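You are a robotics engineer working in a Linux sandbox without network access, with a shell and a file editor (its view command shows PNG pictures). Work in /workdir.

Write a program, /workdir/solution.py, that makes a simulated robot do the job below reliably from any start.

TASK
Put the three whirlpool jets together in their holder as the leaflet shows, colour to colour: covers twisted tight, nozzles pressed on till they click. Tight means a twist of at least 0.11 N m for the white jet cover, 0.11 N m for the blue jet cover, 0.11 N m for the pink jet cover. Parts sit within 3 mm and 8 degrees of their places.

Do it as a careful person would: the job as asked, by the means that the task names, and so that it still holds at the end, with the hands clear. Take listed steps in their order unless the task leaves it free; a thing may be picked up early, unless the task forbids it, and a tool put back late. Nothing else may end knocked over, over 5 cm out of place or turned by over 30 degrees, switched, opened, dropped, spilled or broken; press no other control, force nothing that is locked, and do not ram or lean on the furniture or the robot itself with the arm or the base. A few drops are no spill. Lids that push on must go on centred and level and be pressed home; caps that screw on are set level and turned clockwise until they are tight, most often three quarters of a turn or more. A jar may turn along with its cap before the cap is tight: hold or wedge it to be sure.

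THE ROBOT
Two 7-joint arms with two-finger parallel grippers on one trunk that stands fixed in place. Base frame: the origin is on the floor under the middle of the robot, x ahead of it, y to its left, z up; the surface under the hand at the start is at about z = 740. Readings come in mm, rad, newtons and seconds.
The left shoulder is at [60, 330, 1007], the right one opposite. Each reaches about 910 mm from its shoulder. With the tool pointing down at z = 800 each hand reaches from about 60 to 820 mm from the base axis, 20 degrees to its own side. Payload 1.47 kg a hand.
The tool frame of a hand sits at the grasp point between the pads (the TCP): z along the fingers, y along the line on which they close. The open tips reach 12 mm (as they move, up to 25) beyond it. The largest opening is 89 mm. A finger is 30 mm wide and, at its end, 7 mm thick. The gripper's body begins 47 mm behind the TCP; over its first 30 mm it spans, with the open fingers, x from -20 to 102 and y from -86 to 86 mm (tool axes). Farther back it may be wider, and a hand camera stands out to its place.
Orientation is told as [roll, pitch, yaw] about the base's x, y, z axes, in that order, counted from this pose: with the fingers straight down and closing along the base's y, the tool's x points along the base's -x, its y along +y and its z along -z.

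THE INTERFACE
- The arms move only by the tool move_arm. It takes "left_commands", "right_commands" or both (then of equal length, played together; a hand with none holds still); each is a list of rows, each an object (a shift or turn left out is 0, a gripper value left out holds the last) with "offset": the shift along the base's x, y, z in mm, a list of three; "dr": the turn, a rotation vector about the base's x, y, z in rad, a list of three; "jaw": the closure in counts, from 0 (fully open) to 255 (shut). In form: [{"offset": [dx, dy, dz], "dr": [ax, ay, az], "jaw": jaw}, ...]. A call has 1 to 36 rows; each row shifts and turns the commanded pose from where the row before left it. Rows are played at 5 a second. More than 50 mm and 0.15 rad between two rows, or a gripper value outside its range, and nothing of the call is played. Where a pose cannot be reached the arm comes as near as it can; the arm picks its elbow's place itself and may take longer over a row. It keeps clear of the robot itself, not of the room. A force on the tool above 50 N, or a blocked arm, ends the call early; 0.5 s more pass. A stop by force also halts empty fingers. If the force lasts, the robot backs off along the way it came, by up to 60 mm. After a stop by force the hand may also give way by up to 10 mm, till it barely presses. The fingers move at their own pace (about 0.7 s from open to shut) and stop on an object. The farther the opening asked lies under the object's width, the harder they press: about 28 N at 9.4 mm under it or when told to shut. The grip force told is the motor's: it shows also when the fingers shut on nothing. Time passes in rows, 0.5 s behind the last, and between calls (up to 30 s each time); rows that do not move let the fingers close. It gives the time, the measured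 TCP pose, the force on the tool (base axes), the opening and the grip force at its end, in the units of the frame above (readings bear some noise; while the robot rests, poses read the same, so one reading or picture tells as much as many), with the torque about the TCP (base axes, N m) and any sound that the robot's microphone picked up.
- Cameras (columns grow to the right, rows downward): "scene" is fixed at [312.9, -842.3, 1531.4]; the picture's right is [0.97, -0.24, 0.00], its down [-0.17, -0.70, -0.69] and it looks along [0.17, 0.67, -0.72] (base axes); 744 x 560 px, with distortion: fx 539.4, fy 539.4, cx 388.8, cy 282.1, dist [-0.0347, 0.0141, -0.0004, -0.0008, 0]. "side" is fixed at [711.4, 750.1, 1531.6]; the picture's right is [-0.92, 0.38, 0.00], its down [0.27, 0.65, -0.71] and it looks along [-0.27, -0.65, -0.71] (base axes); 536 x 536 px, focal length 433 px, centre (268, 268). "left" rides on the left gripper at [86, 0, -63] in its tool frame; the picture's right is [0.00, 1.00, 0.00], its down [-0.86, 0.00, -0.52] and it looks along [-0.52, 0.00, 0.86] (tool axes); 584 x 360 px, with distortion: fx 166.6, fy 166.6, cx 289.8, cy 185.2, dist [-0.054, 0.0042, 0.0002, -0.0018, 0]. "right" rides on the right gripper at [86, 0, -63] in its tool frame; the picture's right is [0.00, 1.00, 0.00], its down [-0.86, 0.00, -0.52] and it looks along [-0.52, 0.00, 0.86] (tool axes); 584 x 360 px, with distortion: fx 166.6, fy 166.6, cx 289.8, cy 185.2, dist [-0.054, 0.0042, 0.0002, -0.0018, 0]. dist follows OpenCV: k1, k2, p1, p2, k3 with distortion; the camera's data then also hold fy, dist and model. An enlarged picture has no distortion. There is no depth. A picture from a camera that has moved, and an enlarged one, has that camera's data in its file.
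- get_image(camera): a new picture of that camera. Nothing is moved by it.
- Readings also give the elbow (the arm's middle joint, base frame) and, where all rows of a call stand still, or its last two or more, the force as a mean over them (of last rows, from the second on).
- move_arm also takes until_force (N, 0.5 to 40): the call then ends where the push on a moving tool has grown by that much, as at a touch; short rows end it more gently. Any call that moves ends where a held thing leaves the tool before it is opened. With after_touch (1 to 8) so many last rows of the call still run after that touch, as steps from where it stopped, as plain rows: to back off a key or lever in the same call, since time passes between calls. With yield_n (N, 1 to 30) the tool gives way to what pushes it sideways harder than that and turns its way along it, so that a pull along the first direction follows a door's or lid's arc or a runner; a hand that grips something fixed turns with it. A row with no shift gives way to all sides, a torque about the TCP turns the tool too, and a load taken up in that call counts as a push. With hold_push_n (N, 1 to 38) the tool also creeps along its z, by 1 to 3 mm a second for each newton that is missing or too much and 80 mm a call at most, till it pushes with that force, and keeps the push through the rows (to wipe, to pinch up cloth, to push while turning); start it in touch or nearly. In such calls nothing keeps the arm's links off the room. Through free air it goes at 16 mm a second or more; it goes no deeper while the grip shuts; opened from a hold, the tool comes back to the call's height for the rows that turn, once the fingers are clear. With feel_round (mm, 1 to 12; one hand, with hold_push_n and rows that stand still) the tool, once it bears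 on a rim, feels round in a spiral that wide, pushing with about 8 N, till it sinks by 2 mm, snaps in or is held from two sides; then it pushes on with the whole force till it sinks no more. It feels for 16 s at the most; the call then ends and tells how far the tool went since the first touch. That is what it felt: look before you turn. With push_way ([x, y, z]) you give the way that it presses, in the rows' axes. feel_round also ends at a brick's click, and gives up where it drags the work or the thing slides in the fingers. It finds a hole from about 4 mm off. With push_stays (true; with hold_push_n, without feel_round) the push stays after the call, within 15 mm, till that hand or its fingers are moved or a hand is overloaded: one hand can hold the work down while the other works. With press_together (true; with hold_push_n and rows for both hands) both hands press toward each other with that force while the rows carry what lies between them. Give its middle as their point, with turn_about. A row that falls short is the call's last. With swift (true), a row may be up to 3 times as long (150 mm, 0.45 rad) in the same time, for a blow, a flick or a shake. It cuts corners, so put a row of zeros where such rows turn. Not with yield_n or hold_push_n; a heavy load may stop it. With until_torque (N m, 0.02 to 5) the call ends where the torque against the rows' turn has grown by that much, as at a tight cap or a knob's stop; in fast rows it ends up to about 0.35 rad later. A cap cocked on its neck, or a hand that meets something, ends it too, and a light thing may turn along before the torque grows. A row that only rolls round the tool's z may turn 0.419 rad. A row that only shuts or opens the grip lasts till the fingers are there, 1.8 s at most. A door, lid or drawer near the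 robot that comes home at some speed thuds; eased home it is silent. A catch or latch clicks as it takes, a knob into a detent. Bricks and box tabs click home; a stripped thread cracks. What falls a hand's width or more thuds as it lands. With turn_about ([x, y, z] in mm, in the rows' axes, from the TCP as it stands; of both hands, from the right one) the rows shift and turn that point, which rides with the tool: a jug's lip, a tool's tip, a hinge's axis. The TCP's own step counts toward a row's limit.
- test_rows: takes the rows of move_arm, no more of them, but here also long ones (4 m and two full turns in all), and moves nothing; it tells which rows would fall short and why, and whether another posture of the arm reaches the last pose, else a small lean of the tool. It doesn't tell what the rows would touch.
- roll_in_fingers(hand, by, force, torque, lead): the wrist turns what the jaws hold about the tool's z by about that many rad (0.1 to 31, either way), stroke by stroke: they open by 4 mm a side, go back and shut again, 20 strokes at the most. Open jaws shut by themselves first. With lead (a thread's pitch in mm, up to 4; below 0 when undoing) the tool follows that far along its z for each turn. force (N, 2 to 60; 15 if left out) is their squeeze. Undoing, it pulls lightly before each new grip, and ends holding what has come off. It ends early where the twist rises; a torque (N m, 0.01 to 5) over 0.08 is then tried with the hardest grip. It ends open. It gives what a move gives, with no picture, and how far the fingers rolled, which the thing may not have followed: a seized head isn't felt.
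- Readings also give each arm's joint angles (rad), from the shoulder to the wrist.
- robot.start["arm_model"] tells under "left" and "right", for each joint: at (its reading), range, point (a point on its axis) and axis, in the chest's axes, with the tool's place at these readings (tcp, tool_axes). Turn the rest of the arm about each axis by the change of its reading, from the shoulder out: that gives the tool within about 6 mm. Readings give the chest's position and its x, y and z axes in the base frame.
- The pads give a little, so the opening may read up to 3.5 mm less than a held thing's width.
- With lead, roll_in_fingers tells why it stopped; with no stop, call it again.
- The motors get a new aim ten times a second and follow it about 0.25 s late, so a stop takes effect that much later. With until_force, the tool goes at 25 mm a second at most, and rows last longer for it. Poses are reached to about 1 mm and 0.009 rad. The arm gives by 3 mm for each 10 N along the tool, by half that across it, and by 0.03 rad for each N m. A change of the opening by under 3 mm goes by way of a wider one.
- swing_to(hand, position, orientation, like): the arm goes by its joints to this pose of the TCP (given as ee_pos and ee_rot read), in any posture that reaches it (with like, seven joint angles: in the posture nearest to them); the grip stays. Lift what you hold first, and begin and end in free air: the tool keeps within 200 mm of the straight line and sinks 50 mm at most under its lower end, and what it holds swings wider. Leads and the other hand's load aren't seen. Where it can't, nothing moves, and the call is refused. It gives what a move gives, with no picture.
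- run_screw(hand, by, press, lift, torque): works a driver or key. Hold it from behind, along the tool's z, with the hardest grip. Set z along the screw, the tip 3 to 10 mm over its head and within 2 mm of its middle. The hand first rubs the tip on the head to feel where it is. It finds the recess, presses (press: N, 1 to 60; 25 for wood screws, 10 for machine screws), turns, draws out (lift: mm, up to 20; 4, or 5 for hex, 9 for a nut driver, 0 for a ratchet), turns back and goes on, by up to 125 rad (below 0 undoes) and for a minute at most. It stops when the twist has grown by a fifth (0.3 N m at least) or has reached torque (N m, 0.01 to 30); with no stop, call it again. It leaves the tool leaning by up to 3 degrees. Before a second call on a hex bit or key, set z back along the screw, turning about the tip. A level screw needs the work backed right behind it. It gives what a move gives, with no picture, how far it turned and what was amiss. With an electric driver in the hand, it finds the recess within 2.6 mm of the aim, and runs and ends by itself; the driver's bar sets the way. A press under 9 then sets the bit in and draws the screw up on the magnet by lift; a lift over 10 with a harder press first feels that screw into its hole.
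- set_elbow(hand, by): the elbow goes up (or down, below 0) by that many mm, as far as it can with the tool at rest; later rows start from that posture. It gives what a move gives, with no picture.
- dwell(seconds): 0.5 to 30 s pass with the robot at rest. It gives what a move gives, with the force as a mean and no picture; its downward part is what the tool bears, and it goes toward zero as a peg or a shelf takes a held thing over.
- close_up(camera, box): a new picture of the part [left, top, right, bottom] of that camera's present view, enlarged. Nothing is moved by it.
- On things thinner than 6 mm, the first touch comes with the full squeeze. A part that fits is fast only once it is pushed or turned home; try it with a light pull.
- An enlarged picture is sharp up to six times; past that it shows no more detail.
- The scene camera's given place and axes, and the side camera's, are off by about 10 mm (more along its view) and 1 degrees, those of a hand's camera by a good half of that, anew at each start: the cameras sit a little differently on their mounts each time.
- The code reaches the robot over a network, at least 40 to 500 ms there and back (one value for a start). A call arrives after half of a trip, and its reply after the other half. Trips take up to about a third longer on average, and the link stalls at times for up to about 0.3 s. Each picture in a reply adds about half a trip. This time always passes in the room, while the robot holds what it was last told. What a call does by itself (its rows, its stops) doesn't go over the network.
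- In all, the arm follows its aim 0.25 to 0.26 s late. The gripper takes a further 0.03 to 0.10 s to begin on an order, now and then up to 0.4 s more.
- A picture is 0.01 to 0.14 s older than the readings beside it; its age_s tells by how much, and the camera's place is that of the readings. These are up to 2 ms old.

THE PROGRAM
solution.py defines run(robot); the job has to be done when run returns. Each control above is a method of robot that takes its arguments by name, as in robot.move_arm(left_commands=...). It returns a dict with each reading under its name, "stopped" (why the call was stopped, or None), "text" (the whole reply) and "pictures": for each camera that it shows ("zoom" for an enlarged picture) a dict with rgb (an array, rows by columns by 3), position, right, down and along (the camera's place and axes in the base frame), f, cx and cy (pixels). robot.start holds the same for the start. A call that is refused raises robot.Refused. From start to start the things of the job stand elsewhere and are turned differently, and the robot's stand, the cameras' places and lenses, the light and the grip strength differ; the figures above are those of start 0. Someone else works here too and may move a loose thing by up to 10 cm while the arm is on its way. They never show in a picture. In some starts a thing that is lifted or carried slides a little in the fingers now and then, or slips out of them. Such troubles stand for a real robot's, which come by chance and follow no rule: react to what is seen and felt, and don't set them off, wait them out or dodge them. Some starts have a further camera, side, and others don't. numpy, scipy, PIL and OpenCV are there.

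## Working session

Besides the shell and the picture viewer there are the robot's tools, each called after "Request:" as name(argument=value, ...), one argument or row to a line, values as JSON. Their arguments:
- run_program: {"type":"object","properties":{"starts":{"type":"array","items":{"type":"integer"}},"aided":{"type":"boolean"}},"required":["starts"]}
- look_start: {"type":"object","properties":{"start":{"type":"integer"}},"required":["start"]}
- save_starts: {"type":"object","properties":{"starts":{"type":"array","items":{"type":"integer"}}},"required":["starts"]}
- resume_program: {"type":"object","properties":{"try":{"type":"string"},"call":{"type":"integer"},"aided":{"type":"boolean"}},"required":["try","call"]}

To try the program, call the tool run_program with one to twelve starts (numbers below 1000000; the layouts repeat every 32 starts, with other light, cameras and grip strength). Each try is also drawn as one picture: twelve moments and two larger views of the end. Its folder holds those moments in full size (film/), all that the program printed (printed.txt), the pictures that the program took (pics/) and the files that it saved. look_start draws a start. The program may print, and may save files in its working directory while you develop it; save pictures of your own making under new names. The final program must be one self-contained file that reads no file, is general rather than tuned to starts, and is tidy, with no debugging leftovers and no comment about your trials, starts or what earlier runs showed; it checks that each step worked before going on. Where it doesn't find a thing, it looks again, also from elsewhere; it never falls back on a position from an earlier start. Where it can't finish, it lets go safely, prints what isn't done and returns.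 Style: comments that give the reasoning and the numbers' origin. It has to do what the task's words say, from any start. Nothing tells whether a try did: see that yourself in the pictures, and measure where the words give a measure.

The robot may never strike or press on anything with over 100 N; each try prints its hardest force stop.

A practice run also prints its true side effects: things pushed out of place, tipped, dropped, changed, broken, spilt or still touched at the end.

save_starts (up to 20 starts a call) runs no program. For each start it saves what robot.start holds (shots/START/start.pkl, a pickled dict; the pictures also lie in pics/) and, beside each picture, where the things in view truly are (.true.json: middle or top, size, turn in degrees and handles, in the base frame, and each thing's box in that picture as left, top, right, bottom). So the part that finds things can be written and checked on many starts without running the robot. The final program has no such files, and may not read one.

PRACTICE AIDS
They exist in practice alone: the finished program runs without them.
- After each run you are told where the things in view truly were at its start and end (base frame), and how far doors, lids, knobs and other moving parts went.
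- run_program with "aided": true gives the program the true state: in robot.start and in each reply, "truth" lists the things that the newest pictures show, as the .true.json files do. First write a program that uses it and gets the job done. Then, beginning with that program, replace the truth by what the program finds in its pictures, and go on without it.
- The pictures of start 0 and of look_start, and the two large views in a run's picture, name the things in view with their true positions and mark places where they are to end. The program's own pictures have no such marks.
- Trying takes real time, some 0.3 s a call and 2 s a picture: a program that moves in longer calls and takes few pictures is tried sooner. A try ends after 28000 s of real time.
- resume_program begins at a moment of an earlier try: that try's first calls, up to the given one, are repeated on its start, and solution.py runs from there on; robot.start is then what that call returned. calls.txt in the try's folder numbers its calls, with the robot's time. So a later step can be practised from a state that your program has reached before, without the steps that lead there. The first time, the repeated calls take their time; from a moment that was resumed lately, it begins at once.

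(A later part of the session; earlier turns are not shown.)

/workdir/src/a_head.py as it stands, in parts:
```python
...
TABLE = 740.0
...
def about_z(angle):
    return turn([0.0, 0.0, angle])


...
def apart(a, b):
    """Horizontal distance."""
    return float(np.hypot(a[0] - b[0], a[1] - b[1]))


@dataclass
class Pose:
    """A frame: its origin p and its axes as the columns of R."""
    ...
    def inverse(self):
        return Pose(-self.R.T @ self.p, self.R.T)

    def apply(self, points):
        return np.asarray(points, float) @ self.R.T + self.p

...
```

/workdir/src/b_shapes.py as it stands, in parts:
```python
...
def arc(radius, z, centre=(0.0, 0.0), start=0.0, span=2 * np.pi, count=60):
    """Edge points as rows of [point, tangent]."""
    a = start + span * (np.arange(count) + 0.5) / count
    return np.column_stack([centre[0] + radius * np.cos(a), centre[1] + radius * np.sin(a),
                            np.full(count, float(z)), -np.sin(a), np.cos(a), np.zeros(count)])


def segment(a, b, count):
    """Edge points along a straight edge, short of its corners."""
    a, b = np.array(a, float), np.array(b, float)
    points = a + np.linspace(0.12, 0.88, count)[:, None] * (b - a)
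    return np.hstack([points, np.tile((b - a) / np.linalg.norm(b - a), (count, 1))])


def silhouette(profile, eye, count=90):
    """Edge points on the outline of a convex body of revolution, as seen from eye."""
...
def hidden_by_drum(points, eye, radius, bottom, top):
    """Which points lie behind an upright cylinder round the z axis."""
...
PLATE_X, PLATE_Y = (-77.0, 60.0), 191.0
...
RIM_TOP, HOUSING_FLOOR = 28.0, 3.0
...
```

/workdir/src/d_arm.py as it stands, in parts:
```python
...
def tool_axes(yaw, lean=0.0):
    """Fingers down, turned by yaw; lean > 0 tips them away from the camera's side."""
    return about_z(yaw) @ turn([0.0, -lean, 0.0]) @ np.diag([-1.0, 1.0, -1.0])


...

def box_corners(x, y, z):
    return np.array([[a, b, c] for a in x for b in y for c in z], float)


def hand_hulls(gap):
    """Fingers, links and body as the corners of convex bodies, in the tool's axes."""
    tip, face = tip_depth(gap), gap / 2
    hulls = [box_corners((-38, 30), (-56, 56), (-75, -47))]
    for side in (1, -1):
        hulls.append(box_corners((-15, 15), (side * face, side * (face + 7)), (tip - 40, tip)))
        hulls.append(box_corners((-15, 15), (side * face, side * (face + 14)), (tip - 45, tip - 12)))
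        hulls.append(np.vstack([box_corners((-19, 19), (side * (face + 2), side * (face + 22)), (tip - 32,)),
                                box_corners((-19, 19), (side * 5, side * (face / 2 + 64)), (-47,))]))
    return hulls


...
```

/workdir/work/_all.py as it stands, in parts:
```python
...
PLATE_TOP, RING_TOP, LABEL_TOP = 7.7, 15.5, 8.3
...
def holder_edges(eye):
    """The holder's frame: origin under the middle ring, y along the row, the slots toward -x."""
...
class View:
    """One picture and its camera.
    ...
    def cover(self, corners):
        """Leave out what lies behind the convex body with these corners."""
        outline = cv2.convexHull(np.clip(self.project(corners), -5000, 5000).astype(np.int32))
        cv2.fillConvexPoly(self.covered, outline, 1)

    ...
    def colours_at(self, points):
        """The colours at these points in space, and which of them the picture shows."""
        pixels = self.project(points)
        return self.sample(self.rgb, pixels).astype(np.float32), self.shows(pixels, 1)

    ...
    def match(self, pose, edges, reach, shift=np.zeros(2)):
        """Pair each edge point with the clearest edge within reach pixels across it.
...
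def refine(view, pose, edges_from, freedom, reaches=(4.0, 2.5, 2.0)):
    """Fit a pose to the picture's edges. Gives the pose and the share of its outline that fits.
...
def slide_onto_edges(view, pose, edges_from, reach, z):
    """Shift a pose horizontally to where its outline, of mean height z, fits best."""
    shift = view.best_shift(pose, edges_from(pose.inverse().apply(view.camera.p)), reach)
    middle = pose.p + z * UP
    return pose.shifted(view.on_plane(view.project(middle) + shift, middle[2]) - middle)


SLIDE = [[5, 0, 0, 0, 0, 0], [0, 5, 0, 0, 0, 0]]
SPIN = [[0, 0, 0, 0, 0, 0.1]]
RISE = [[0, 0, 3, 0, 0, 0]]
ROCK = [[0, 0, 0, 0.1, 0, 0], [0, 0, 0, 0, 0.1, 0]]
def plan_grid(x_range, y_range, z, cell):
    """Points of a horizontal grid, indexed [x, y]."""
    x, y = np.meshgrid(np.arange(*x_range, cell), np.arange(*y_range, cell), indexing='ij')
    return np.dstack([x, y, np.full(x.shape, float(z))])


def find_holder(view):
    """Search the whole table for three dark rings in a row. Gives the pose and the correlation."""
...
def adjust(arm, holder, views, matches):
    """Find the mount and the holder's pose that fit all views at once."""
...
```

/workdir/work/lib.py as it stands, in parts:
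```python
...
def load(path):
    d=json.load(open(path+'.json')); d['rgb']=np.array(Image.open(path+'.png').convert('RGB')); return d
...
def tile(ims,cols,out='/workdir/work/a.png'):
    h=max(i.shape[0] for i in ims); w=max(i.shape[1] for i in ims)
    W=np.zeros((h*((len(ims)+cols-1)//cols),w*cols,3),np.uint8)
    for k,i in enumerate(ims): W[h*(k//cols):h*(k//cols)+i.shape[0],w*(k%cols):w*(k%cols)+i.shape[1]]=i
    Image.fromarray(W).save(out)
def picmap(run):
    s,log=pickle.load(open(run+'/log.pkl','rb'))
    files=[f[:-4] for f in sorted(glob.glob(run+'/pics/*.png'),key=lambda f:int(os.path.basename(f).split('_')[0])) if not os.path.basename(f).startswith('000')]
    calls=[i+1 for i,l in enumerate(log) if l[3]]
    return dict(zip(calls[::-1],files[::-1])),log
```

```bash
cd /workdir; python3 - <<'E'
s=open('src/b_shapes.py').read()
head=s[:s.index("@dataclass\nclass Shape:")]
s=head+'''RIM_TOP, HOUSING_FLOOR = 28.0, 3.8
LUG_END, LUG_HALF, LUG_TOP = 53.0, 5.8, 11.6
STUD_CIRCLE, STUD_TOP, STUD_DOT = 34.0, 20.0, 3.2
KNOB_RADIUS, COVER_TOP = 19.0, 12.3


def lug_edges(eye):
    """The top of the housing's lug, which points along the housing's x."""
    edges = np.vstack([segment((45, LUG_HALF, LUG_TOP), (LUG_END, LUG_HALF, LUG_TOP), 8),
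                       segment((45, -LUG_HALF, LUG_TOP), (LUG_END, -LUG_HALF, LUG_TOP), 8),
                       segment((LUG_END, -LUG_HALF, LUG_TOP), (LUG_END, LUG_HALF, LUG_TOP), 8)])
    return edges[~hidden_by_drum(edges[:, :3], eye, HOUSING.radius + 0.5, LUG_TOP, RIM_TOP)]


def stud_edges(eye):
    """The black dots on the cover's two studs, which lie on the cover's x axis."""
    edges = np.vstack([arc(STUD_DOT, STUD_TOP, (x, 0.0), count=16) for x in (STUD_CIRCLE, -STUD_CIRCLE)])
    return edges[~hidden_by_drum(edges[:, :3], eye, KNOB_RADIUS + 0.5, STUD_TOP, COVER.height)]


@dataclass(frozen=True)
class Shape:
    name: str
    radius: float
    height: float
    profile: tuple      # (radius, z) of the convex main body
    circles: tuple      # (radius, z) of the sharp circles that show from above
    skin: tuple         # (radius, z) of a circle on which its colour shows
    grip: float         # its width where it is held
    tips: float         # height of the fingertips over its underside when it is held
    marks: object = None        # gives the edges that tell its yaw; None for a round part
    period: float = 0.0         # the turn after which it looks the same

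    def round_edges(self, eye):
        edges = [silhouette(self.profile, eye)]
        edges += [arc(r, z) for r, z in self.circles if eye[2] > z + 0.25 * np.hypot(*eye[:2])]
        return np.vstack(edges)

    def edges(self, eye):
        return np.vstack([self.round_edges(eye), self.marks(eye)]) if self.marks else self.round_edges(eye)

    def hull(self, margin=0.0):
        """Points round the whole part, lug included."""
        radius = margin + self.radius
        points = [arc(radius, z, count=24)[:, :3] for z in (-margin, self.profile[-1][1] + margin)]
        if self is HOUSING:
            points.append(box_corners((LUG_END + margin,), (-LUG_HALF, LUG_HALF), (0, LUG_TOP)))
        return np.vstack(points)


# The housing is as wide as the open hand, so it is held by its steel pin. The impeller is held by
# the hub above its vanes (14 high), the cover by the knob above its studs.
HOUSING = Shape('housing', 44.0, 32.0, ((44.0, 1.3), (44.0, 26.7), (43.0, RIM_TOP)), ((40.0, RIM_TOP),),
                (42.0, RIM_TOP), 5.5, 14.0, lug_edges, 2 * np.pi)
BUSH = Shape('bush', 8.0, 8.0, ((8.0, 0.0), (8.0, 8.0)), ((8.0, 8.0), (4.25, 8.0)), (6.2, 8.0), 16.0, 1.3)
# Below z = 6 the impeller's rim is a mirror, which shows no edge against the table.
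IMPELLER = Shape('impeller', 26.0, 25.0, ((26.2, 6.0), (26.0, 8.0)), ((7.9, 25.0), (3.25, 25.0)),
                 (18.0, 8.0), 15.5, 15.5)
COVER = Shape('cover', 48.0, 32.3, ((48.0, 0.6), (48.0, 11.0), (47.1, COVER_TOP)), (),
              (43.0, COVER_TOP), 37.0, 21.0, stud_edges, np.pi)
NOZZLE = Shape('nozzle', 9.5, 17.5, ((8.9, 0.0), (9.5, 3.0), (9.5, 11.0), (8.3, 14.8), (6.15, 17.0), (4.0, 17.5)),
               ((3.95, 17.5),), (6.5, 16.7), 19.0, 3.0)


'''
open('src/b_shapes.py','w').write(s)
a=open('src/a_head.py').read()
d=open('src/d_arm.py').read()
bc=d[d.index("def box_corners"):d.index("def hand_hulls")]
d=d.replace(bc,'')
a=a.replace("@dataclass\nclass Pose:",bc+"@dataclass\nclass Pose:")
open('src/a_head.py','w').write(a); open('src/d_arm.py','w').write(d)
E
cat > src/f_table.py <<'E'
# ----------------------------------------------------------------------------------------------
# Finding the parts: whatever hides the table's own colour is a thing, and an enlarged picture of
# it tells which
# ----------------------------------------------------------------------------------------------

CELL = 2.0
MAP = plan_grid((100, 1150), (-800, 800), TABLE + 5, CELL)


def hue(colours):
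    """Red and blue against green, as logarithms: the same in light and in shade."""
    tone = np.log(np.asarray(colours, float) + 8)
    return tone[..., ::2] - tone[..., 1:2]


def holder_distance(holder, points):
    """Horizontal distance from the holder's plate; below zero over it."""
    q = holder.inverse().apply(points)
    dx = np.abs(q[..., 0] - np.mean(PLATE_X)) - np.ptp(PLATE_X) / 2
    dy = np.abs(q[..., 1]) - PLATE_Y
    return np.hypot(np.maximum(dx, 0), np.maximum(dy, 0)) + np.minimum(np.maximum(dx, dy), 0)


def table_hue(view, holder):
    """The table's colour in this camera, taken from a band round the holder."""
    colours, seen = view.colours_at(MAP)
    return np.median(hue(colours[seen & (np.abs(holder_distance(holder, MAP) - 60) < 45)]), axis=0)


def bare_table(view, colour):
    """Where on the map a picture shows bare table, and where it shows anything."""
    colours, seen = view.colours_at(MAP)
    # Beyond 65 degrees from the vertical a part's picture is smeared over too much table.
    eye = view.camera.p
    seen &= np.hypot(MAP[..., 0] - eye[0], MAP[..., 1] - eye[1]) < 2.1 * (eye[2] - TABLE)
    tone = np.dstack([hue(colours), np.log(colours.mean(axis=2) + 8)]).astype(np.float32)
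    off_colour = np.linalg.norm(tone[..., :2] - colour, axis=2)
    # The table's sheen varies from place to place, so each cell is compared with its surroundings.
    likely = (seen & (off_colour < 0.17)).astype(np.float32)
    weight = cv2.blur(likely, (35, 35))
    around = cv2.blur(tone * likely[..., None], (35, 35)) / np.maximum(weight, 1e-3)[..., None]
    change = tone - around
    unlike = np.linalg.norm(change[..., :2], axis=2) + 0.4 * np.maximum(change[..., 2], -change[..., 2] - 0.35).clip(0)
    return seen & (weight > 0.05) & (off_colour < 0.26) & (unlike < 0.16), seen


def islands(bare, known):
    """Middles and radii of the round patches that hide the table, the largest first."""
    things = ndimage.binary_closing(known & ~bare, np.ones((3, 3)))
    depth = cv2.distanceTransform(things.astype(np.uint8), cv2.DIST_L2, 5) * CELL
    peaks = np.argwhere((depth == ndimage.maximum_filter(depth, 7)) & (depth > 5.0) & (depth < 64.0))
    found = []
    for i, j in sorted(peaks, key=lambda peak: -depth[peak[0], peak[1]]):
        middle, radius = MAP[i, j], float(depth[i, j])
        if any(apart(middle, other) < 1.25 * size + 8 for other, size in found):
            continue
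        cells = np.round(arc(1.2 * radius + 12, 0)[:, :2] / CELL + [i, j]).astype(int)
        cells = tuple(np.clip(cells, 0, np.array(bare.shape) - 1).T)
        # A part has table round it, where that can be seen; the corner of a big thing hasn't.
        if bare[cells].mean() > max(0.3, 0.55 * known[cells].mean()):
            found.append((middle, radius))
    return found


E
cat > work/t7.py <<'E'
import sys; sys.path.insert(0,'/workdir/work')
from lib import *
ims=[]
for st in map(int,sys.argv[1:]):
    run='/workdir/runs/006_start%d'%st
    m,log=picmap(run)
    import re
    txt=open(run+'/printed.txt').read()
    cal={}
    for h,rest in re.findall(r'CAL (\w+) (.*?\].*?\].*?)\n',txt,re.S):
        v=[float(x) for x in re.findall(r'-?\d+\.?\d*(?:e-?\d+)?',rest)]; cal[h]=(np.array(v[:6]),Pose(np.array(v[6:9]),about_z(v[9])))
    truth=json.load(open('/workdir/shots/%d/pics/000_scene.true.json'%st))['things']
    total=np.zeros(MAP.shape[:2]); col={}; allf=[]; hit={}
    for c in sorted(m):
        if log[c-1][0]!='get_image': continue
        h=log[c-1][1]['camera']; M,H=cal[h]
        v=View(load(m[c]),M)
        r=[l[2] for l in log[:c] if 'left_ee_pos' in l[2]][-1]
        P=Pose(np.array(r[h+'_ee_pos']),Rotation.from_euler('xyz',r[h+'_ee_rot']).as_matrix()@tool_axes(0))
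        for corners in hand_hulls(89): v.cover(P.apply(corners+2*np.sign(corners-corners.mean(0))))
        if h not in col: col[h]=table_hue(v,H)
        t=time.time(); bare,seen=bare_table(v,col[h]); known=seen&(holder_distance(H,MAP)>4); f=islands(bare,known); t=time.time()-t
        total+=bare; out=[]
        for p,rad in f:
            d=[apart(p,x['centre']) for x in truth]; k=int(np.argmin(d))
            if d[k]<25: hit.setdefault(k,[]).append('%.0f/%.0f'%(rad,d[k]))
            else: out.append((int(p[0]),int(p[1]),int(rad)))
        allf+=f
        print(st,c,h,'%.2fs'%t,out)
    print({truth[k]['name'][-7:]+str(k):' '.join(hit.get(k,['MISSED'])) for k in range(16)},np.round(col['left'],2))
    im=np.dstack([np.clip(total*60,0,255)]*3).astype(np.uint8).copy()
    for p,rad in allf: cv2.circle(im,(int((p[1]+800)/2),int((p[0]-100)/2)),int(rad/2),(255,0,0),1)
    ims.append(cv2.resize(im[::-1,::-1].copy(),None,fx=.7,fy=.7,interpolation=cv2.INTER_AREA))
tile(ims,3)
E
python3 work/t7.py 0 4 6 10 13 15
```

```text
0 13 left 0.33s [(532, 82, 56), (678, 368, 48), (422, -438, 27), (494, -220, 14), (600, -84, 12), (196, -206, 10), (554, 554, 8), (660, 554, 8), (450, 552, 8), (496, 552, 8), (514, 552, 8), (532, 552, 8), (440, 478, 7), (478, 552, 7), (734, 556, 7), (606, 554, 6), (626, 554, 6), (422, 462, 6), (582, 550, 6)]
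0 16 left 0.30s [(842, 72, 46), (592, 128, 21), (896, 368, 18), (890, 466, 16), (936, 412, 16), (888, 426, 12), (580, 568, 12), (894, 572, 12), (442, 486, 11), (810, 570, 10), (868, 570, 10), (604, 568, 10), (664, 570, 10), (686, 570, 10), (752, 570, 10), (780, 570, 10), (652, -122, 8), (844, 570, 8), (710, 568, 8), (634, 598, 6)]
0 19 left 0.29s [(912, 446, 32), (958, 90, 28), (896, 378, 12), (750, 566, 12), (978, 572, 12), (1048, 80, 12), (822, 568, 11), (870, 568, 11), (686, 564, 10), (708, 564, 10), (792, 566, 9), (642, 562, 8), (688, 118, 8), (1042, 128, 7), (616, 558, 6)]
0 22 left 0.24s [(906, 452, 33), (910, 286, 21), (598, 108, 18), (892, 388, 14), (614, -270, 13), (946, 398, 12), (662, -146, 10), (708, -220, 10), (790, 552, 7), (986, 412, 6), (724, 580, 5)]
0 36 right 0.18s []
0 39 right 0.27s []
0 42 right 0.28s []
0 45 right 0.27s []
{'housing0': '14/15 10/17', 'ic bush1': '7/2 8/6', 'mpeller2': '8/18 24/8 25/8 25/5', 'housing3': '48/13 47/10', 'ic bush4': '7/2 8/7 8/9 8/4', 'mpeller5': '24/1 24/8 25/5', 'housing6': '48/16 48/14 48/18', 'ic bush7': '8/7', 'mpeller8': '24/5 24/9 25/7', 't cover9': 'MISSED', ' nozzle10': '10/9', ' nozzle11': '9/4 10/7', 't cover12': 'MISSED', ' nozzle13': '11/8', ' nozzle14': '12/5 11/10 11/9 11/4', 't cover15': '50/9'} [-0.15 -0.19]
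4 13 left 0.29s [(674, 358, 23), (718, 400, 23), (592, 172, 18), (592, -170, 15), (488, -174, 14), (546, 510, 12), (758, 28, 12), (526, -226, 11), (612, 486, 11), (600, -138, 10), (600, 8, 10), (668, 608, 8), (544, 604, 8), (570, 606, 8), (450, 604, 7), (644, -344, 7), (502, 604, 6), (518, 606, 6), (622, -356, 6), (420, 602, 6), (478, 602, 6), (482, -404, 6)]
4 17 left 0.31s [(856, 140, 43), (590, 176, 19), (180, 556, 16), (544, 620, 16), (888, 510, 15), (586, 512, 14), (612, 478, 14), (670, 346, 13), (674, 386, 13), (598, -10, 12), (710, 322, 12), (886, 618, 12), (590, 618, 11), (754, 36, 11), (886, 458, 10), (614, 616, 10), (794, 620, 8), (848, 618, 8), (422, 610, 8), (440, 610, 8), (696, 616, 8), (746, 618, 8), (772, 618, 8), (816, 618, 8), (530, 486, 7), (724, 618, 7), (462, 610, 6), (478, 610, 6), (494, 610, 6), (638, 614, 6), (664, 616, 6)]
4 21 left 0.28s [(922, 346, 33), (908, 494, 32), (976, 154, 26), (1068, 190, 23), (942, 548, 15), (896, 412, 12), (548, 612, 12), (960, 620, 12), (754, 616, 11), (582, 510, 10), (818, 616, 10), (884, 616, 10), (790, 614, 8), (722, 614, 8), (664, 612, 8), (682, 612, 8), (582, 608, 6)]
4 25 left 0.30s [(924, 358, 38), (896, 476, 18), (598, 174, 16), (892, 438, 14), (1076, 250, 12), (760, 28, 11), (944, 450, 10), (608, 486, 6), (1074, 286, 6), (982, 384, 5)]
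4 39 right 0.27s [(488, 168, 18), (486, -66, 17), (586, 170, 16), (482, -100, 14), (478, -134, 12), (480, 122, 12), (520, -230, 11), (748, 22, 11), (922, -228, 9), (610, -414, 8), (476, -180, 8), (592, -70, 8), (528, -64, 8), (600, 28, 8), (928, -194, 8), (604, -378, 7), (616, -360, 7), (664, 316, 7), (680, 306, 7), (590, -102, 6), (592, -144, 6), (594, -184, 6), (594, -128, 6), (596, -50, 6), (634, -352, 6), (634, -292, 6), (910, -254, 6), (454, -616, 5), (582, -160, 5), (684, -404, 5), (696, 298, 5)]
4 42 right 0.22s [(488, -174, 20), (506, -784, 14), (588, -180, 14), (746, 16, 11), (520, -228, 10), (362, -266, 8), (534, -628, 8), (614, -418, 8), (612, -364, 8), (604, -396, 8), (680, -410, 7), (928, -448, 7), (636, -350, 6), (494, -626, 6), (510, -626, 6), (674, -356, 6), (806, -236, 6), (906, -444, 6), (506, -652, 5), (686, -338, 5), (908, -186, 5)]
4 45 right 0.19s [(914, -416, 24), (626, -778, 21), (1104, -444, 19), (524, -782, 18), (900, -166, 13), (904, -126, 12), (816, -228, 10), (910, -28, 10), (992, -398, 10), (680, -414, 8), (860, -712, 8), (976, -240, 8), (684, -384, 8), (1020, -398, 8), (612, -414, 7), (626, -426, 7), (676, -364, 7), (1000, -156, 6), (652, -348, 6), (660, -430, 5)]
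4 48 right 0.25s [(922, -412, 33), (906, -198, 15), (914, -104, 14), (930, -66, 14), (594, 108, 14), (594, 134, 14), (596, 48, 14), (596, 74, 14), (714, 312, 12), (892, 18, 12), (598, -22, 12), (598, 2, 12), (902, 54, 11), (754, 24, 11), (908, 150, 11), (598, -180, 10), (598, -140, 10), (598, -104, 10), (598, -74, 10), (600, -50, 10), (918, 190, 9), (950, -342, 9), (986, -428, 9), (612, -414, 8), (622, -356, 8), (684, -374, 8), (922, 86, 8), (946, -468, 8), (660, -426, 8), (860, -250, 8), (878, -230, 8), (684, -396, 7), (810, -234, 7), (874, 128, 7), (924, -272, 7), (606, -374, 6), (886, 166, 6), (900, 240, 6), (602, -396, 6), (638, -430, 6), (644, -346, 6), (694, -610, 6), (710, -610, 6), (736, -610, 6), (886, 230, 5), (920, 228, 5)]
{'housing0': '16/17 8/25 6/19 22/24 13/25 22/17', 'ic bush1': '8/2 8/6 8/6 7/4', 'mpeller2': '25/2 22/6', 'housing3': '48/7 48/4 48/17', 'ic bush4': '8/1 8/4 8/4', 'mpeller5': '24/1 24/5 25/3 9/20 23/5', 'housing6': '49/10 48/22', 'ic bush7': '6/2 8/4 8/3 8/2 7/7', 'mpeller8': '24/1 25/4 22/7 25/2 7/20 20/8', 't cover9': 'MISSED', ' nozzle10': '10/12 9/4 10/2 9/5', ' nozzle11': '10/7 10/3 8/4 10/3', 't cover12': '50/5 50/4', ' nozzle13': '11/4 12/4 10/17 10/5 11/4', ' nozzle14': '11/5 11/4 12/10 12/4 10/2 11/5', 't cover15': '50/5 38/9'} [-0.14 -0.21]
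6 13 left 0.19s [(716, 480, 26), (682, 452, 23), (490, -74, 12), (488, 44, 12), (440, 28, 11), (486, 160, 10), (948, 168, 8), (734, 30, 7), (488, 194, 6), (588, -124, 6), (546, -130, 6), (562, -134, 6), (698, -278, 6), (946, 266, 6), (604, 154, 5), (628, -32, 5), (834, 254, 5)]
6 16 left 0.19s [(270, 700, 44), (336, 676, 20), (674, 456, 18), (172, 648, 18), (176, 554, 14), (668, 420, 12), (486, 160, 10), (486, 182, 10), (724, 34, 10), (182, 586, 8), (182, 604, 8), (834, 250, 8), (592, 134, 7), (720, 396, 6), (396, 664, 6), (556, 92, 6), (608, 166, 6), (508, 160, 5), (508, 180, 5), (522, 76, 5), (534, 86, 5), (608, 48, 5), (834, 54, 5)]
6 19 left 0.18s [(466, 676, 14), (492, 668, 12), (932, 126, 10), (836, 240, 10), (522, 666, 10), (916, 102, 9), (932, 86, 9), (980, 346, 7), (1004, 252, 7), (954, 352, 6), (928, 358, 6), (1002, 340, 6), (1018, 336, 6), (680, 304, 5)]
6 22 left 0.19s [(708, 462, 50), (606, -14, 14), (932, 170, 14), (922, 40, 13), (944, 206, 13), (948, -104, 12), (964, -76, 12), (602, 232, 12), (606, 108, 12), (726, 28, 11), (932, -188, 10), (604, -108, 10), (932, 272, 10), (752, -292, 9), (928, 74, 9), (916, 378, 8), (594, 64, 8), (596, 38, 8), (598, -86, 8), (612, 18, 8), (836, 254, 8), (596, -66, 6), (942, 242, 6), (966, 284, 6), (912, -212, 5), (982, 288, 5), (1002, 292, 5), (1098, 110, 5)]
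6 36 right 0.21s [(334, 394, 49), (492, -122, 23), (488, 238, 18), (754, -338, 17), (594, -126, 17), (846, -150, 16), (590, 236, 15), (842, -104, 14), (842, 186, 14), (920, -160, 14), (728, 32, 12), (840, 90, 12), (888, -120, 12), (430, 36, 11), (602, -14, 10), (842, 130, 10), (602, 8, 10), (840, 152, 10), (842, -68, 8), (840, 48, 7), (836, 0, 6)]
6 39 right 0.20s [(928, -368, 20), (594, -112, 18), (848, -130, 17), (694, -324, 15), (734, 50, 12), (628, -588, 8), (750, -336, 8), (432, 38, 7)]
6 42 right 0.20s [(926, -370, 27), (620, -752, 22), (834, -126, 16), (832, -96, 16), (1050, -570, 16), (982, -594, 14), (998, -140, 14), (1088, -492, 14), (1016, -592, 12), (964, -342, 10), (1086, -164, 10), (548, -768, 10), (958, -146, 8), (954, -66, 8), (896, -148, 8), (932, -146, 8), (1078, -534, 8), (866, -150, 6), (920, 58, 5), (1062, -100, 5)]
6 45 right 0.23s [(936, -380, 35), (714, -338, 26), (944, 4, 21), (834, -150, 18), (676, -304, 18), (1036, -192, 16), (830, 204, 16), (868, -160, 16), (748, -314, 14), (954, 38, 14), (590, -10, 14), (592, -60, 12), (716, 30, 11), (594, -136, 10), (594, -114, 10), (594, -92, 10), (998, -390, 8), (884, -92, 8), (860, -120, 7), (984, 58, 7), (884, -70, 6), (960, -440, 6), (986, -84, 5)]
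{'housing0': 'MISSED', 'ic bush1': '8/4 8/10', 'mpeller2': '24/5 24/5 24/15', 'housing3': '48/16 32/21', 'ic bush4': '8/6 8/7 8/17 8/7', 'mpeller5': '25/5 26/11', 'housing6': '50/11', 'ic bush7': '8/12 8/10 8/6 8/13 8/6', 'mpeller8': '19/3 24/6 25/4 14/18 24/16', 't cover9': '17/25 50/6 16/24', ' nozzle10': '8/13 10/9 10/11 10/9', ' nozzle11': '9/18 11/11 10/11', 't cover12': '52/17 52/5', ' nozzle13': '12/7 11/7 12/5 11/9', ' nozzle14': '11/9 11/4 11/10', 't cover15': '51/10 52/6 52/10'} [-0.1  -0.18]
10 13 left 0.19s []
10 16 left 0.18s []
10 19 left 0.19s []
10 23 left 0.18s []
10 38 right 0.27s []
10 41 right 0.26s []
10 44 right 0.27s []
10 47 right 0.27s []
{'housing0': 'MISSED', 'ic bush1': 'MISSED', 'mpeller2': 'MISSED', 'housing3': 'MISSED', 'ic bush4': 'MISSED', 'mpeller5': 'MISSED', 'housing6': 'MISSED', 'ic bush7': 'MISSED', 'mpeller8': 'MISSED', 't cover9': 'MISSED', ' nozzle10': 'MISSED', ' nozzle11': 'MISSED', 't cover12': 'MISSED', ' nozzle13': 'MISSED', ' nozzle14': 'MISSED', 't cover15': 'MISSED'} [nan nan]
13 15 left 0.28s []
13 18 left 0.28s []
13 21 left 0.26s []
13 24 left 0.23s []
13 38 right 0.20s [(926, -202, 62), (696, -424, 21), (714, -458, 16), (730, -124, 12), (782, -262, 12), (424, 286, 8)]
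13 42 right 0.24s [(914, -212, 48), (780, -262, 11), (726, -126, 11)]
13 45 right 0.24s [(980, -468, 33), (1034, -244, 19), (1068, -506, 18), (1036, -452, 16), (1040, -208, 14), (1120, -328, 14), (1092, -582, 12), (780, -264, 10), (1086, -360, 6), (1088, -344, 6)]
13 48 right 0.25s [(992, -484, 28), (820, 266, 17), (1096, -350, 15), (730, -124, 11), (784, -264, 11), (714, -662, 9), (746, -660, 6)]
{'housing0': 'MISSED', 'ic bush1': '8/2', 'mpeller2': '22/4', 'housing3': 'MISSED', 'ic bush4': '7/4 8/1', 'mpeller5': '24/2', 'housing6': 'MISSED', 'ic bush7': '8/2 8/3 8/1', 'mpeller8': '25/1', 't cover9': '33/18 48/1 50/4', ' nozzle10': '9/4 9/5 10/1', ' nozzle11': '8/10 7/11', 't cover12': '50/6 50/2', ' nozzle13': '10/1', ' nozzle14': '12/4 11/11 11/1', 't cover15': '50/2 50/1'} [nan nan]
15 13 left 0.26s [(590, 520, 51), (484, 278, 14), (482, -48, 13), (536, 280, 12), (392, -96, 12), (480, -18, 12), (480, 80, 12), (480, 104, 12), (560, 280, 12), (598, 262, 11), (738, -94, 11), (478, -90, 10), (478, 206, 10), (478, 228, 10), (510, 284, 10), (566, -88, 8), (588, -76, 8), (664, -242, 8), (540, -88, 8), (602, 212, 8), (938, 232, 8), (588, 56, 7), (598, 70, 7), (602, 234, 7), (754, 344, 7), (600, -56, 6), (836, 312, 6), (602, 88, 6), (602, 104, 6), (604, -38, 6), (518, -74, 5), (594, 122, 5)]
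15 16 left 0.25s [(134, 776, 15), (166, 592, 15), (174, 694, 15), (838, 298, 10), (590, 174, 8), (600, 190, 8), (602, 268, 8), (882, 756, 6), (398, 712, 6), (600, 226, 6), (130, 612, 5), (500, 220, 5), (518, 246, 5), (532, 256, 5), (544, 162, 5)]
15 20 left 0.25s [(514, 714, 12), (984, 782, 12), (830, 294, 11), (926, 178, 11), (962, 756, 8), (998, 306, 8), (544, 712, 8), (922, 716, 8), (1008, 788, 8), (590, 524, 7), (600, 510, 7), (954, 392, 7), (984, 384, 7), (1036, 366, 6), (770, 714, 6), (936, 396, 6), (1014, 374, 6), (798, 714, 5), (894, 204, 5)]
15 24 left 0.24s [(928, 232, 14), (914, 102, 14), (592, 278, 14), (938, 270, 14), (944, -46, 13), (954, -14, 13), (928, -134, 12), (900, 232, 12), (922, 136, 12), (730, -96, 11), (828, 310, 11), (930, 338, 10), (956, 346, 10), (594, 246, 10), (990, 356, 8), (906, 334, 8), (1020, 364, 8), (912, 430, 8), (600, 202, 7), (876, -152, 7), (884, 330, 6), (1050, 374, 6), (1066, 378, 6), (856, 324, 6), (932, 306, 6), (940, 158, 6), (944, 178, 6), (916, -26, 5)]
15 39 right 0.24s []
15 42 right 0.22s []
15 45 right 0.21s []
15 48 right 0.21s []
{'housing0': '10/12 8/18', 'ic bush1': '8/7', 'mpeller2': '22/6 24/11 25/9 25/3', 'housing3': '50/14 46/14', 'ic bush4': '8/14', 'mpeller5': '6/16 6/21 25/5', 'housing6': '51/15 44/17', 'ic bush7': '7/2 8/12 8/7', 'mpeller8': '16/7 24/8 26/6 25/5', 't cover9': '8/18', ' nozzle10': '9/18 10/16', ' nozzle11': '8/22', 't cover12': 'MISSED', ' nozzle13': '12/4 11/7 11/6', ' nozzle14': '11/7', 't cover15': '52/19'} [-0.12 -0.18]
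numpy/_core/fromnumeric.py:3860: RuntimeWarning: Mean of empty slice.
  return _methods._mean(a, axis=axis, dtype=dtype,
numpy/_core/_methods.py:136: RuntimeWarning: invalid value encountered in divide
  ret = um.true_divide(
```

View /workdir/work/a.png

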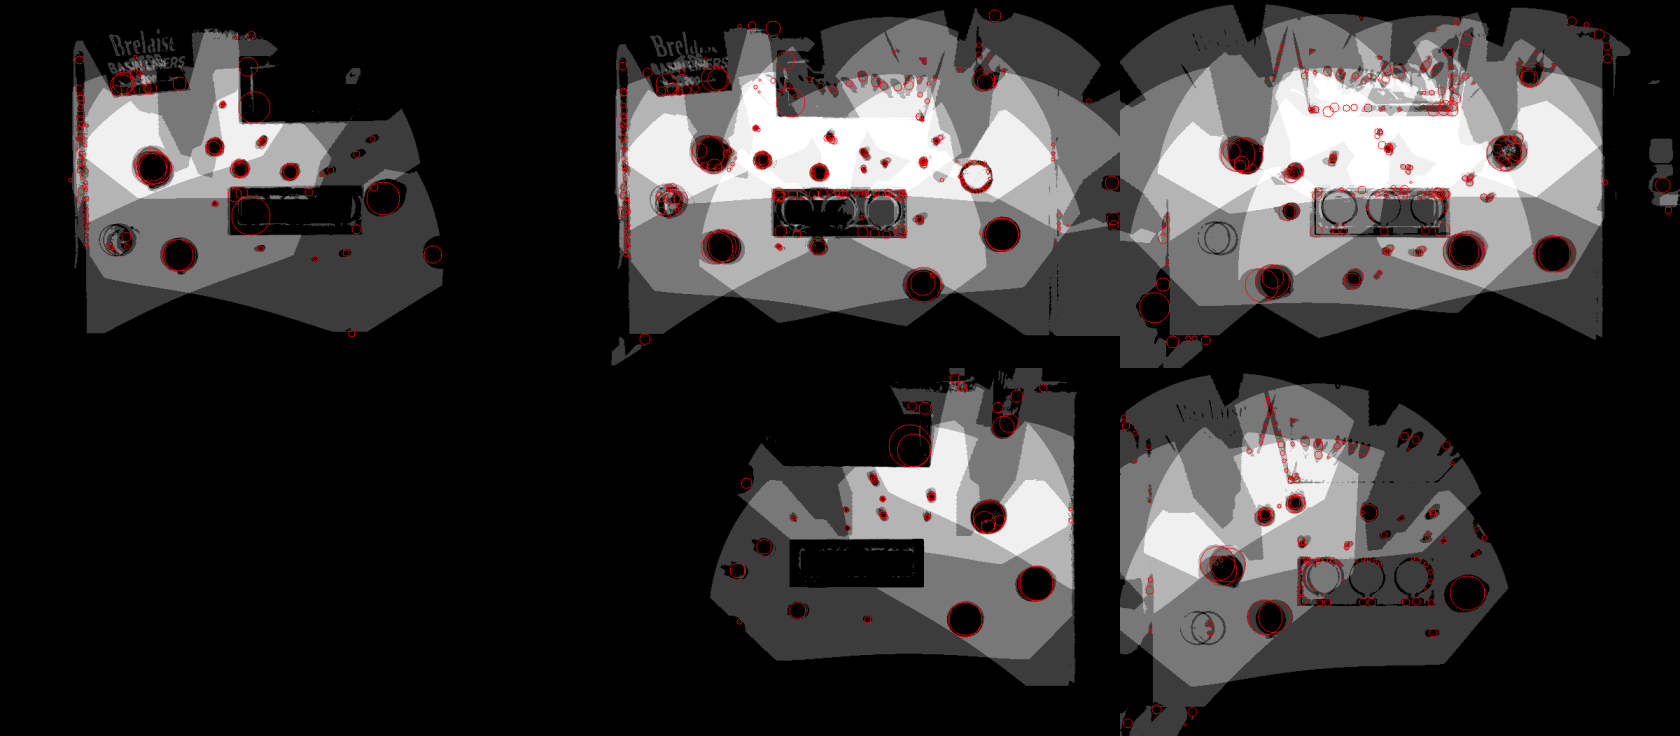

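```bash
cd /workdir; cat >> work/lib.py <<'E'
class Run:
    """offline access to a run's pictures with calibration"""
    def __init__(s,run):
        s.dir='/workdir/runs/'+run; s.m,s.log=picmap(s.dir); s.cal={}
        f=s.dir+'/cal.pkl'
        if os.path.exists(f): s.cal=pickle.load(open(f,'rb')); return
        h0=max((find_holder(View(load(s.dir+'/pics/000_'+h))) for h in('left','right')),key=lambda x:x[1])[0]
        for h in('left','right'):
            class A: mount=np.zeros(6)
            holder=h0; views=[];matches=[]
            for c in [c for c in sorted(s.m) if s.log[c-1][1]['camera']==h and s.log[c-1][0]=='close_up'][:5]:
                view=s.view(c,A.mount)
                seen = slide_onto_edges(view, holder, holder_edges, 25.0, PLATE_TOP)
                seen, _ = refine(view, seen, holder_edges, SLIDE + SPIN + [[0, 0, 10, 0, 0, 0]], (8.0, 5.0, 3.0))
                seen, share = refine(view, seen, holder_edges, SLIDE + SPIN + RISE + ROCK)
                views.append(view); matches.append(view.match(seen, holder_edges(seen.inverse().apply(view.camera.p)), 2.0))
                holder=adjust(A,holder,views,matches)
            s.cal[h]=(A.mount,holder)
        pickle.dump(s.cal,open(f,'wb'))
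    def hand(s,c): return s.log[c-1][1]['camera']
    def state(s,c):
        r=[l[2] for l in s.log[:c] if 'left_ee_pos' in l[2]][-1]; h=s.hand(c)
        return Pose(np.array(r[h+'_ee_pos']),Rotation.from_euler('xyz',r[h+'_ee_rot']).as_matrix()@tool_axes(0)),r[h+'_finger_gap']
    def view(s,c,M=None):
        c=min(k for k in s.m if k>=c)
        if M is None: M=s.cal[s.hand(c)][0]
        v=View(load(s.m[c]),M); P,g=s.state(c); mg=.7 if M.any() else 10
        for corners in hand_hulls(g): v.cover(P.apply(corners+mg*np.sign(corners-corners.mean(0))))
        return v
    def wides(s): return [c for c in sorted(s.m) if s.log[c-1][0]=='get_image' and s.hand(c) in('left','right')]
def truth(st): return json.load(open('/workdir/shots/%d/pics/000_scene.true.json'%st))['things']
E
cat > work/t8.py <<'E'
import sys; sys.path.insert(0,'/workdir/work')
from lib import *
ims=[]
for st in (0,4,6,10,13,15):
    R=Run('006_start%d'%st); W=R.wides()
    for c in (W[1],W[2],W[6]):
        v=R.view(c); H=R.cal[R.hand(c)][1]
        im=cv2.GaussianBlur(v.rgb.astype(np.float32),(0,0),.7)
        t=np.log(im+8); col=table_hue(v,H)
        g=-(hue(im)-col).mean(axis=2)
        gi=cv2.applyColorMap(np.clip(190+g*800,0,255).astype(np.uint8),cv2.COLORMAP_JET)[...,::-1]
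        if c!=W[1]: ims+=[cv2.resize(x[::-1,::-1].copy(),None,fx=.7,fy=.7,interpolation=cv2.INTER_AREA) for x in (v.rgb,gi)]
        print(st,c,np.round(col,2),end='; ')
tile(ims,4)
E
python3 work/t8.py
```

```text
0 16 [-0.16 -0.2 ]; 0 19 [-0.17 -0.2 ]; 0 42 [-0.15 -0.2 ]; 4 17 [-0.15 -0.22]; 4 21 [-0.15 -0.21]; 4 45 [-0.18 -0.17]; 6 16 [-0.14 -0.23]; 6 19 [-0.15 -0.23]; 6 42 [nan nan]; 10 16 [-0.15 -0.21]; 10 19 [-0.15 -0.21]; 10 44 [-0.05 -0.05]; 13 18 [-0.19 -0.19]; 13 21 [-0.19 -0.19]; 13 45 [-0.14 -0.2 ]; 15 16 [-0.15 -0.22]; 15 20 [nan nan]; 15 45 [-0.13 -0.23]; 
numpy/_core/fromnumeric.py:3860: RuntimeWarning: Mean of empty slice.
  return _methods._mean(a, axis=axis, dtype=dtype,
numpy/_core/_methods.py:136: RuntimeWarning: invalid value encountered in divide
  ret = um.true_divide(
/workdir/work/t8.py:11: RuntimeWarning: invalid value encountered in cast
  gi=cv2.applyColorMap(np.clip(190+g*800,0,255).astype(np.uint8),cv2.COLORMAP_JET)[...,::-1]
```

View /workdir/work/a.png

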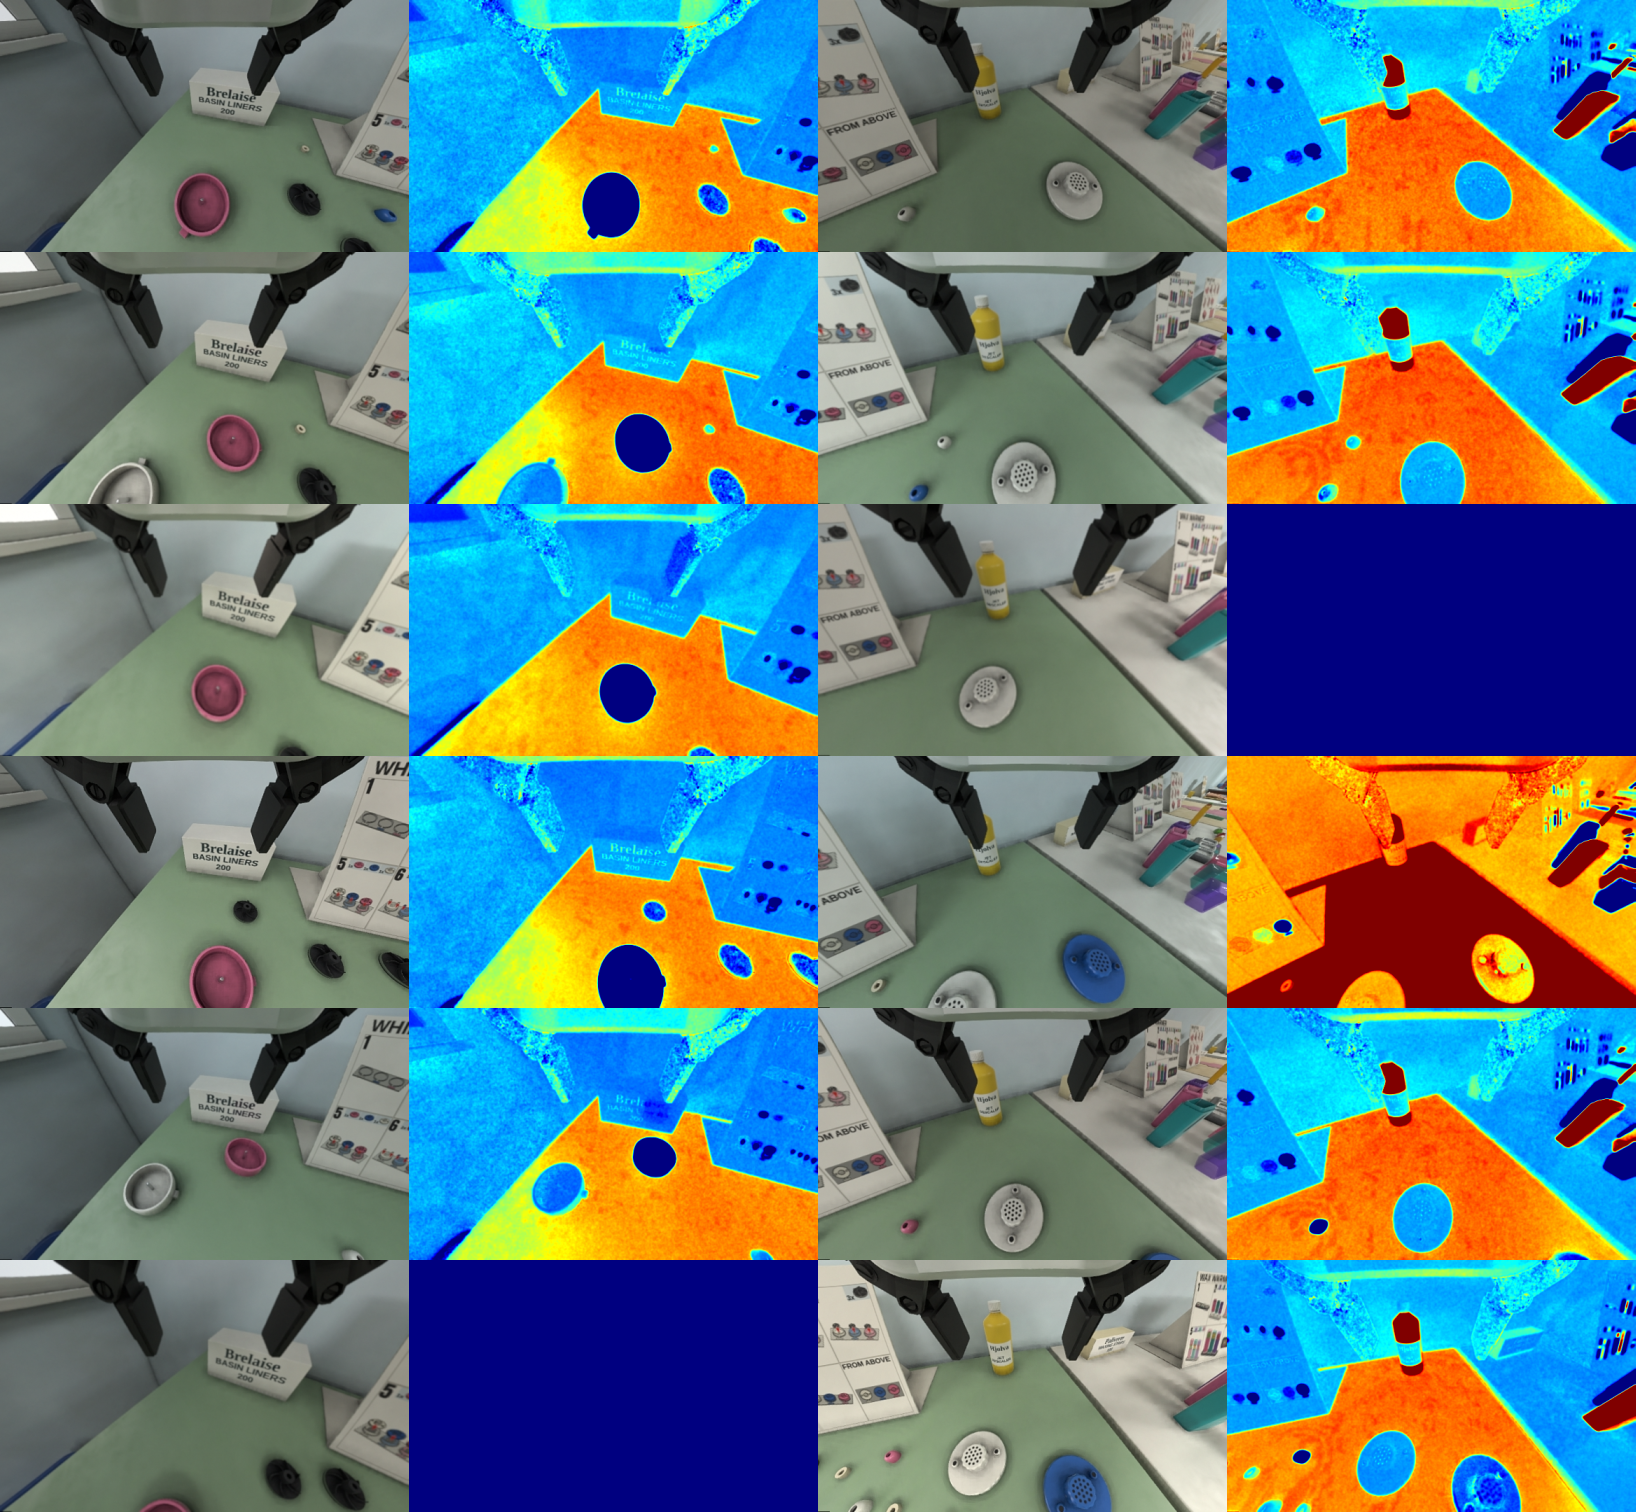

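```bash
cd /workdir; python3 - <<'E'
s=open('src/f_table.py').read()
old=s[s.index("    tone = np.dstack([hue(colours)"):s.index("def islands")]
new='''    # As a share of the table's own saturation, its sheen reads 0.65, the bush 0.45 and white 0.15.
    hues = cv2.GaussianBlur(hue(colours).astype(np.float32), (0, 0), 0.8)
    share = hues @ colour / (colour @ colour)
    like = seen & (np.linalg.norm(hues - share[..., None] * colour, axis=2) < 0.12) & (np.abs(share - 1.1) < 0.6)
    # The sheen changes slowly from place to place, so each cell is compared with its surroundings too.
    around = cv2.blur(share * like, (25, 25)) / np.maximum(cv2.blur(like.astype(float), (25, 25)), 1e-3)
    return ndimage.binary_opening(like & (share > 0.75 * around), np.ones((2, 2))), seen


'''
s=s.replace(old,new)
open('src/f_table.py','w').write(s)
E
cat > work/t7.py <<'E'
import sys; sys.path.insert(0,'/workdir/work')
from lib import *
ims=[]
for st in map(int,sys.argv[1:]):
    R=Run('006_start%d'%st); T=truth(st)
    total=np.zeros(MAP.shape[:2]); col={}; allf=[]; hit={}; out=[]
    for c in R.wides():
        h=R.hand(c); H=R.cal[h][1]; v=R.view(c)
        if h not in col: col[h]=table_hue(v,H)
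        bare,seen=bare_table(v,col[h]); known=seen&(holder_distance(H,MAP)>4); f=islands(bare,known)
        total+=bare
        for p,rad in f:
            d=[apart(p,x['centre']) for x in T]; k=int(np.argmin(d))
            if d[k]<25: hit.setdefault(k,[]).append('%.0f'%(rad))
            else: out.append((int(p[0]),int(p[1]),int(rad)))
        allf+=f
    print(st,'f',round(v.f[0]),' '.join(T[k]['name'].split()[-1][:2]+':'+','.join(hit.get(k,['MISSED'])) for k in range(16)),'| other',len(out))
    im=np.dstack([np.clip(total*60+(total>0)*50,0,255)]*3).astype(np.uint8).copy()
    for p,rad in allf: cv2.circle(im,(int((p[1]+800)/2),int((p[0]-100)/2)),int(rad/2),(255,0,0),1)
    ims.append(cv2.resize(im[::-1,::-1].copy(),None,fx=.7,fy=.7,interpolation=cv2.INTER_AREA))
tile(ims,3)
print([(round(json.load(open('/workdir/shots/%d/pics/000_%s.json'%(s,h)))['f'])) for s in range(16) for h in('left','right')])
E
python3 work/t7.py 0 4 6 10 13 15
```

```text
0 f 167 ho:48 bu:8,9,8 im:6,6,23,26,25,21,25 ho:50,49,46 bu:8,8,8,9 im:23,24,8,26,22,26 ho:48,50,51 bu:8,9 im:23,24,26,16,10,26 co:50,50,50,50 no:11,11,11,10,11 no:11,11,10 co:51,51 no:12,12 no:13,13,12,12,12 co:53,53,52,30 | other 20
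4 f 167 ho:49,26 bu:8,9,8,9 im:24,24 ho:50,50,52 bu:8,8,10 im:23,24,26,6,6,26 ho:51 bu:8,9,9,9,8 im:22,23,22,26,25 co:50,47,40,50 no:11,10,11,11,11 no:11,12,10,11 co:51,51 no:13,12,11,12 no:13,12,13,12,12,12 co:53,39 | other 37
6 f 167 ho:48,49 bu:8 im:23,25 ho:50,33 bu:8 im:26 ho:52 bu:8,7,8,15 im:22,24,6,26 co:MISSED no:11 no:11 co:58 no:14,13,12 no:12,11 co:52,58 | other 54
10 f 167 ho:48 bu:8,8,8,8,9 im:11,12,25,24,13 ho:50,50 bu:8,8,9,8,8,9 im:22,24,17,26,24 ho:52,42,28 bu:8,8,9 im:22,23,26,26,22,25 co:46,50,50,50 no:10,11,10 no:10,10,10 co:51,52,50,44 no:12,11 no:12,12 co:46,52,51 | other 29
13 f 167 ho:50,49 bu:9,8,8,6,8 im:24,24,24 ho:44,49 bu:8,8,9,8,9 im:22,23,24,24 ho:52 bu:7,8,8,8,9 im:25,26,28 co:28,41,49,50 no:9,10,11,11,11 no:12,11,6,11,11,10 co:51,52 no:12,12 no:13,6,13,13,13,12 co:52,52,51 | other 31
15 f 167 ho:49 bu:9,8,8,8,8 im:20,24,26,24,20,24 ho:50,46 bu:8,6,8,8 im:16,25,20,23,25 ho:52,44 bu:9,8,8,8,8,8 im:20,24,26,25,24 co:50,44,50,50 no:11,10,12,11,6,11 no:11,11,11,11 co:51,52,37 no:13,13,12,12 no:12,13,13,12 co:53,51,52 | other 36
[167, 167, 167, 167, 167, 167, 167, 167, 167, 167, 167, 167, 167, 167, 167, 167, 167, 167, 167, 167, 167, 167, 167, 167, 167, 167, 167, 167, 167, 167, 167, 167]
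```

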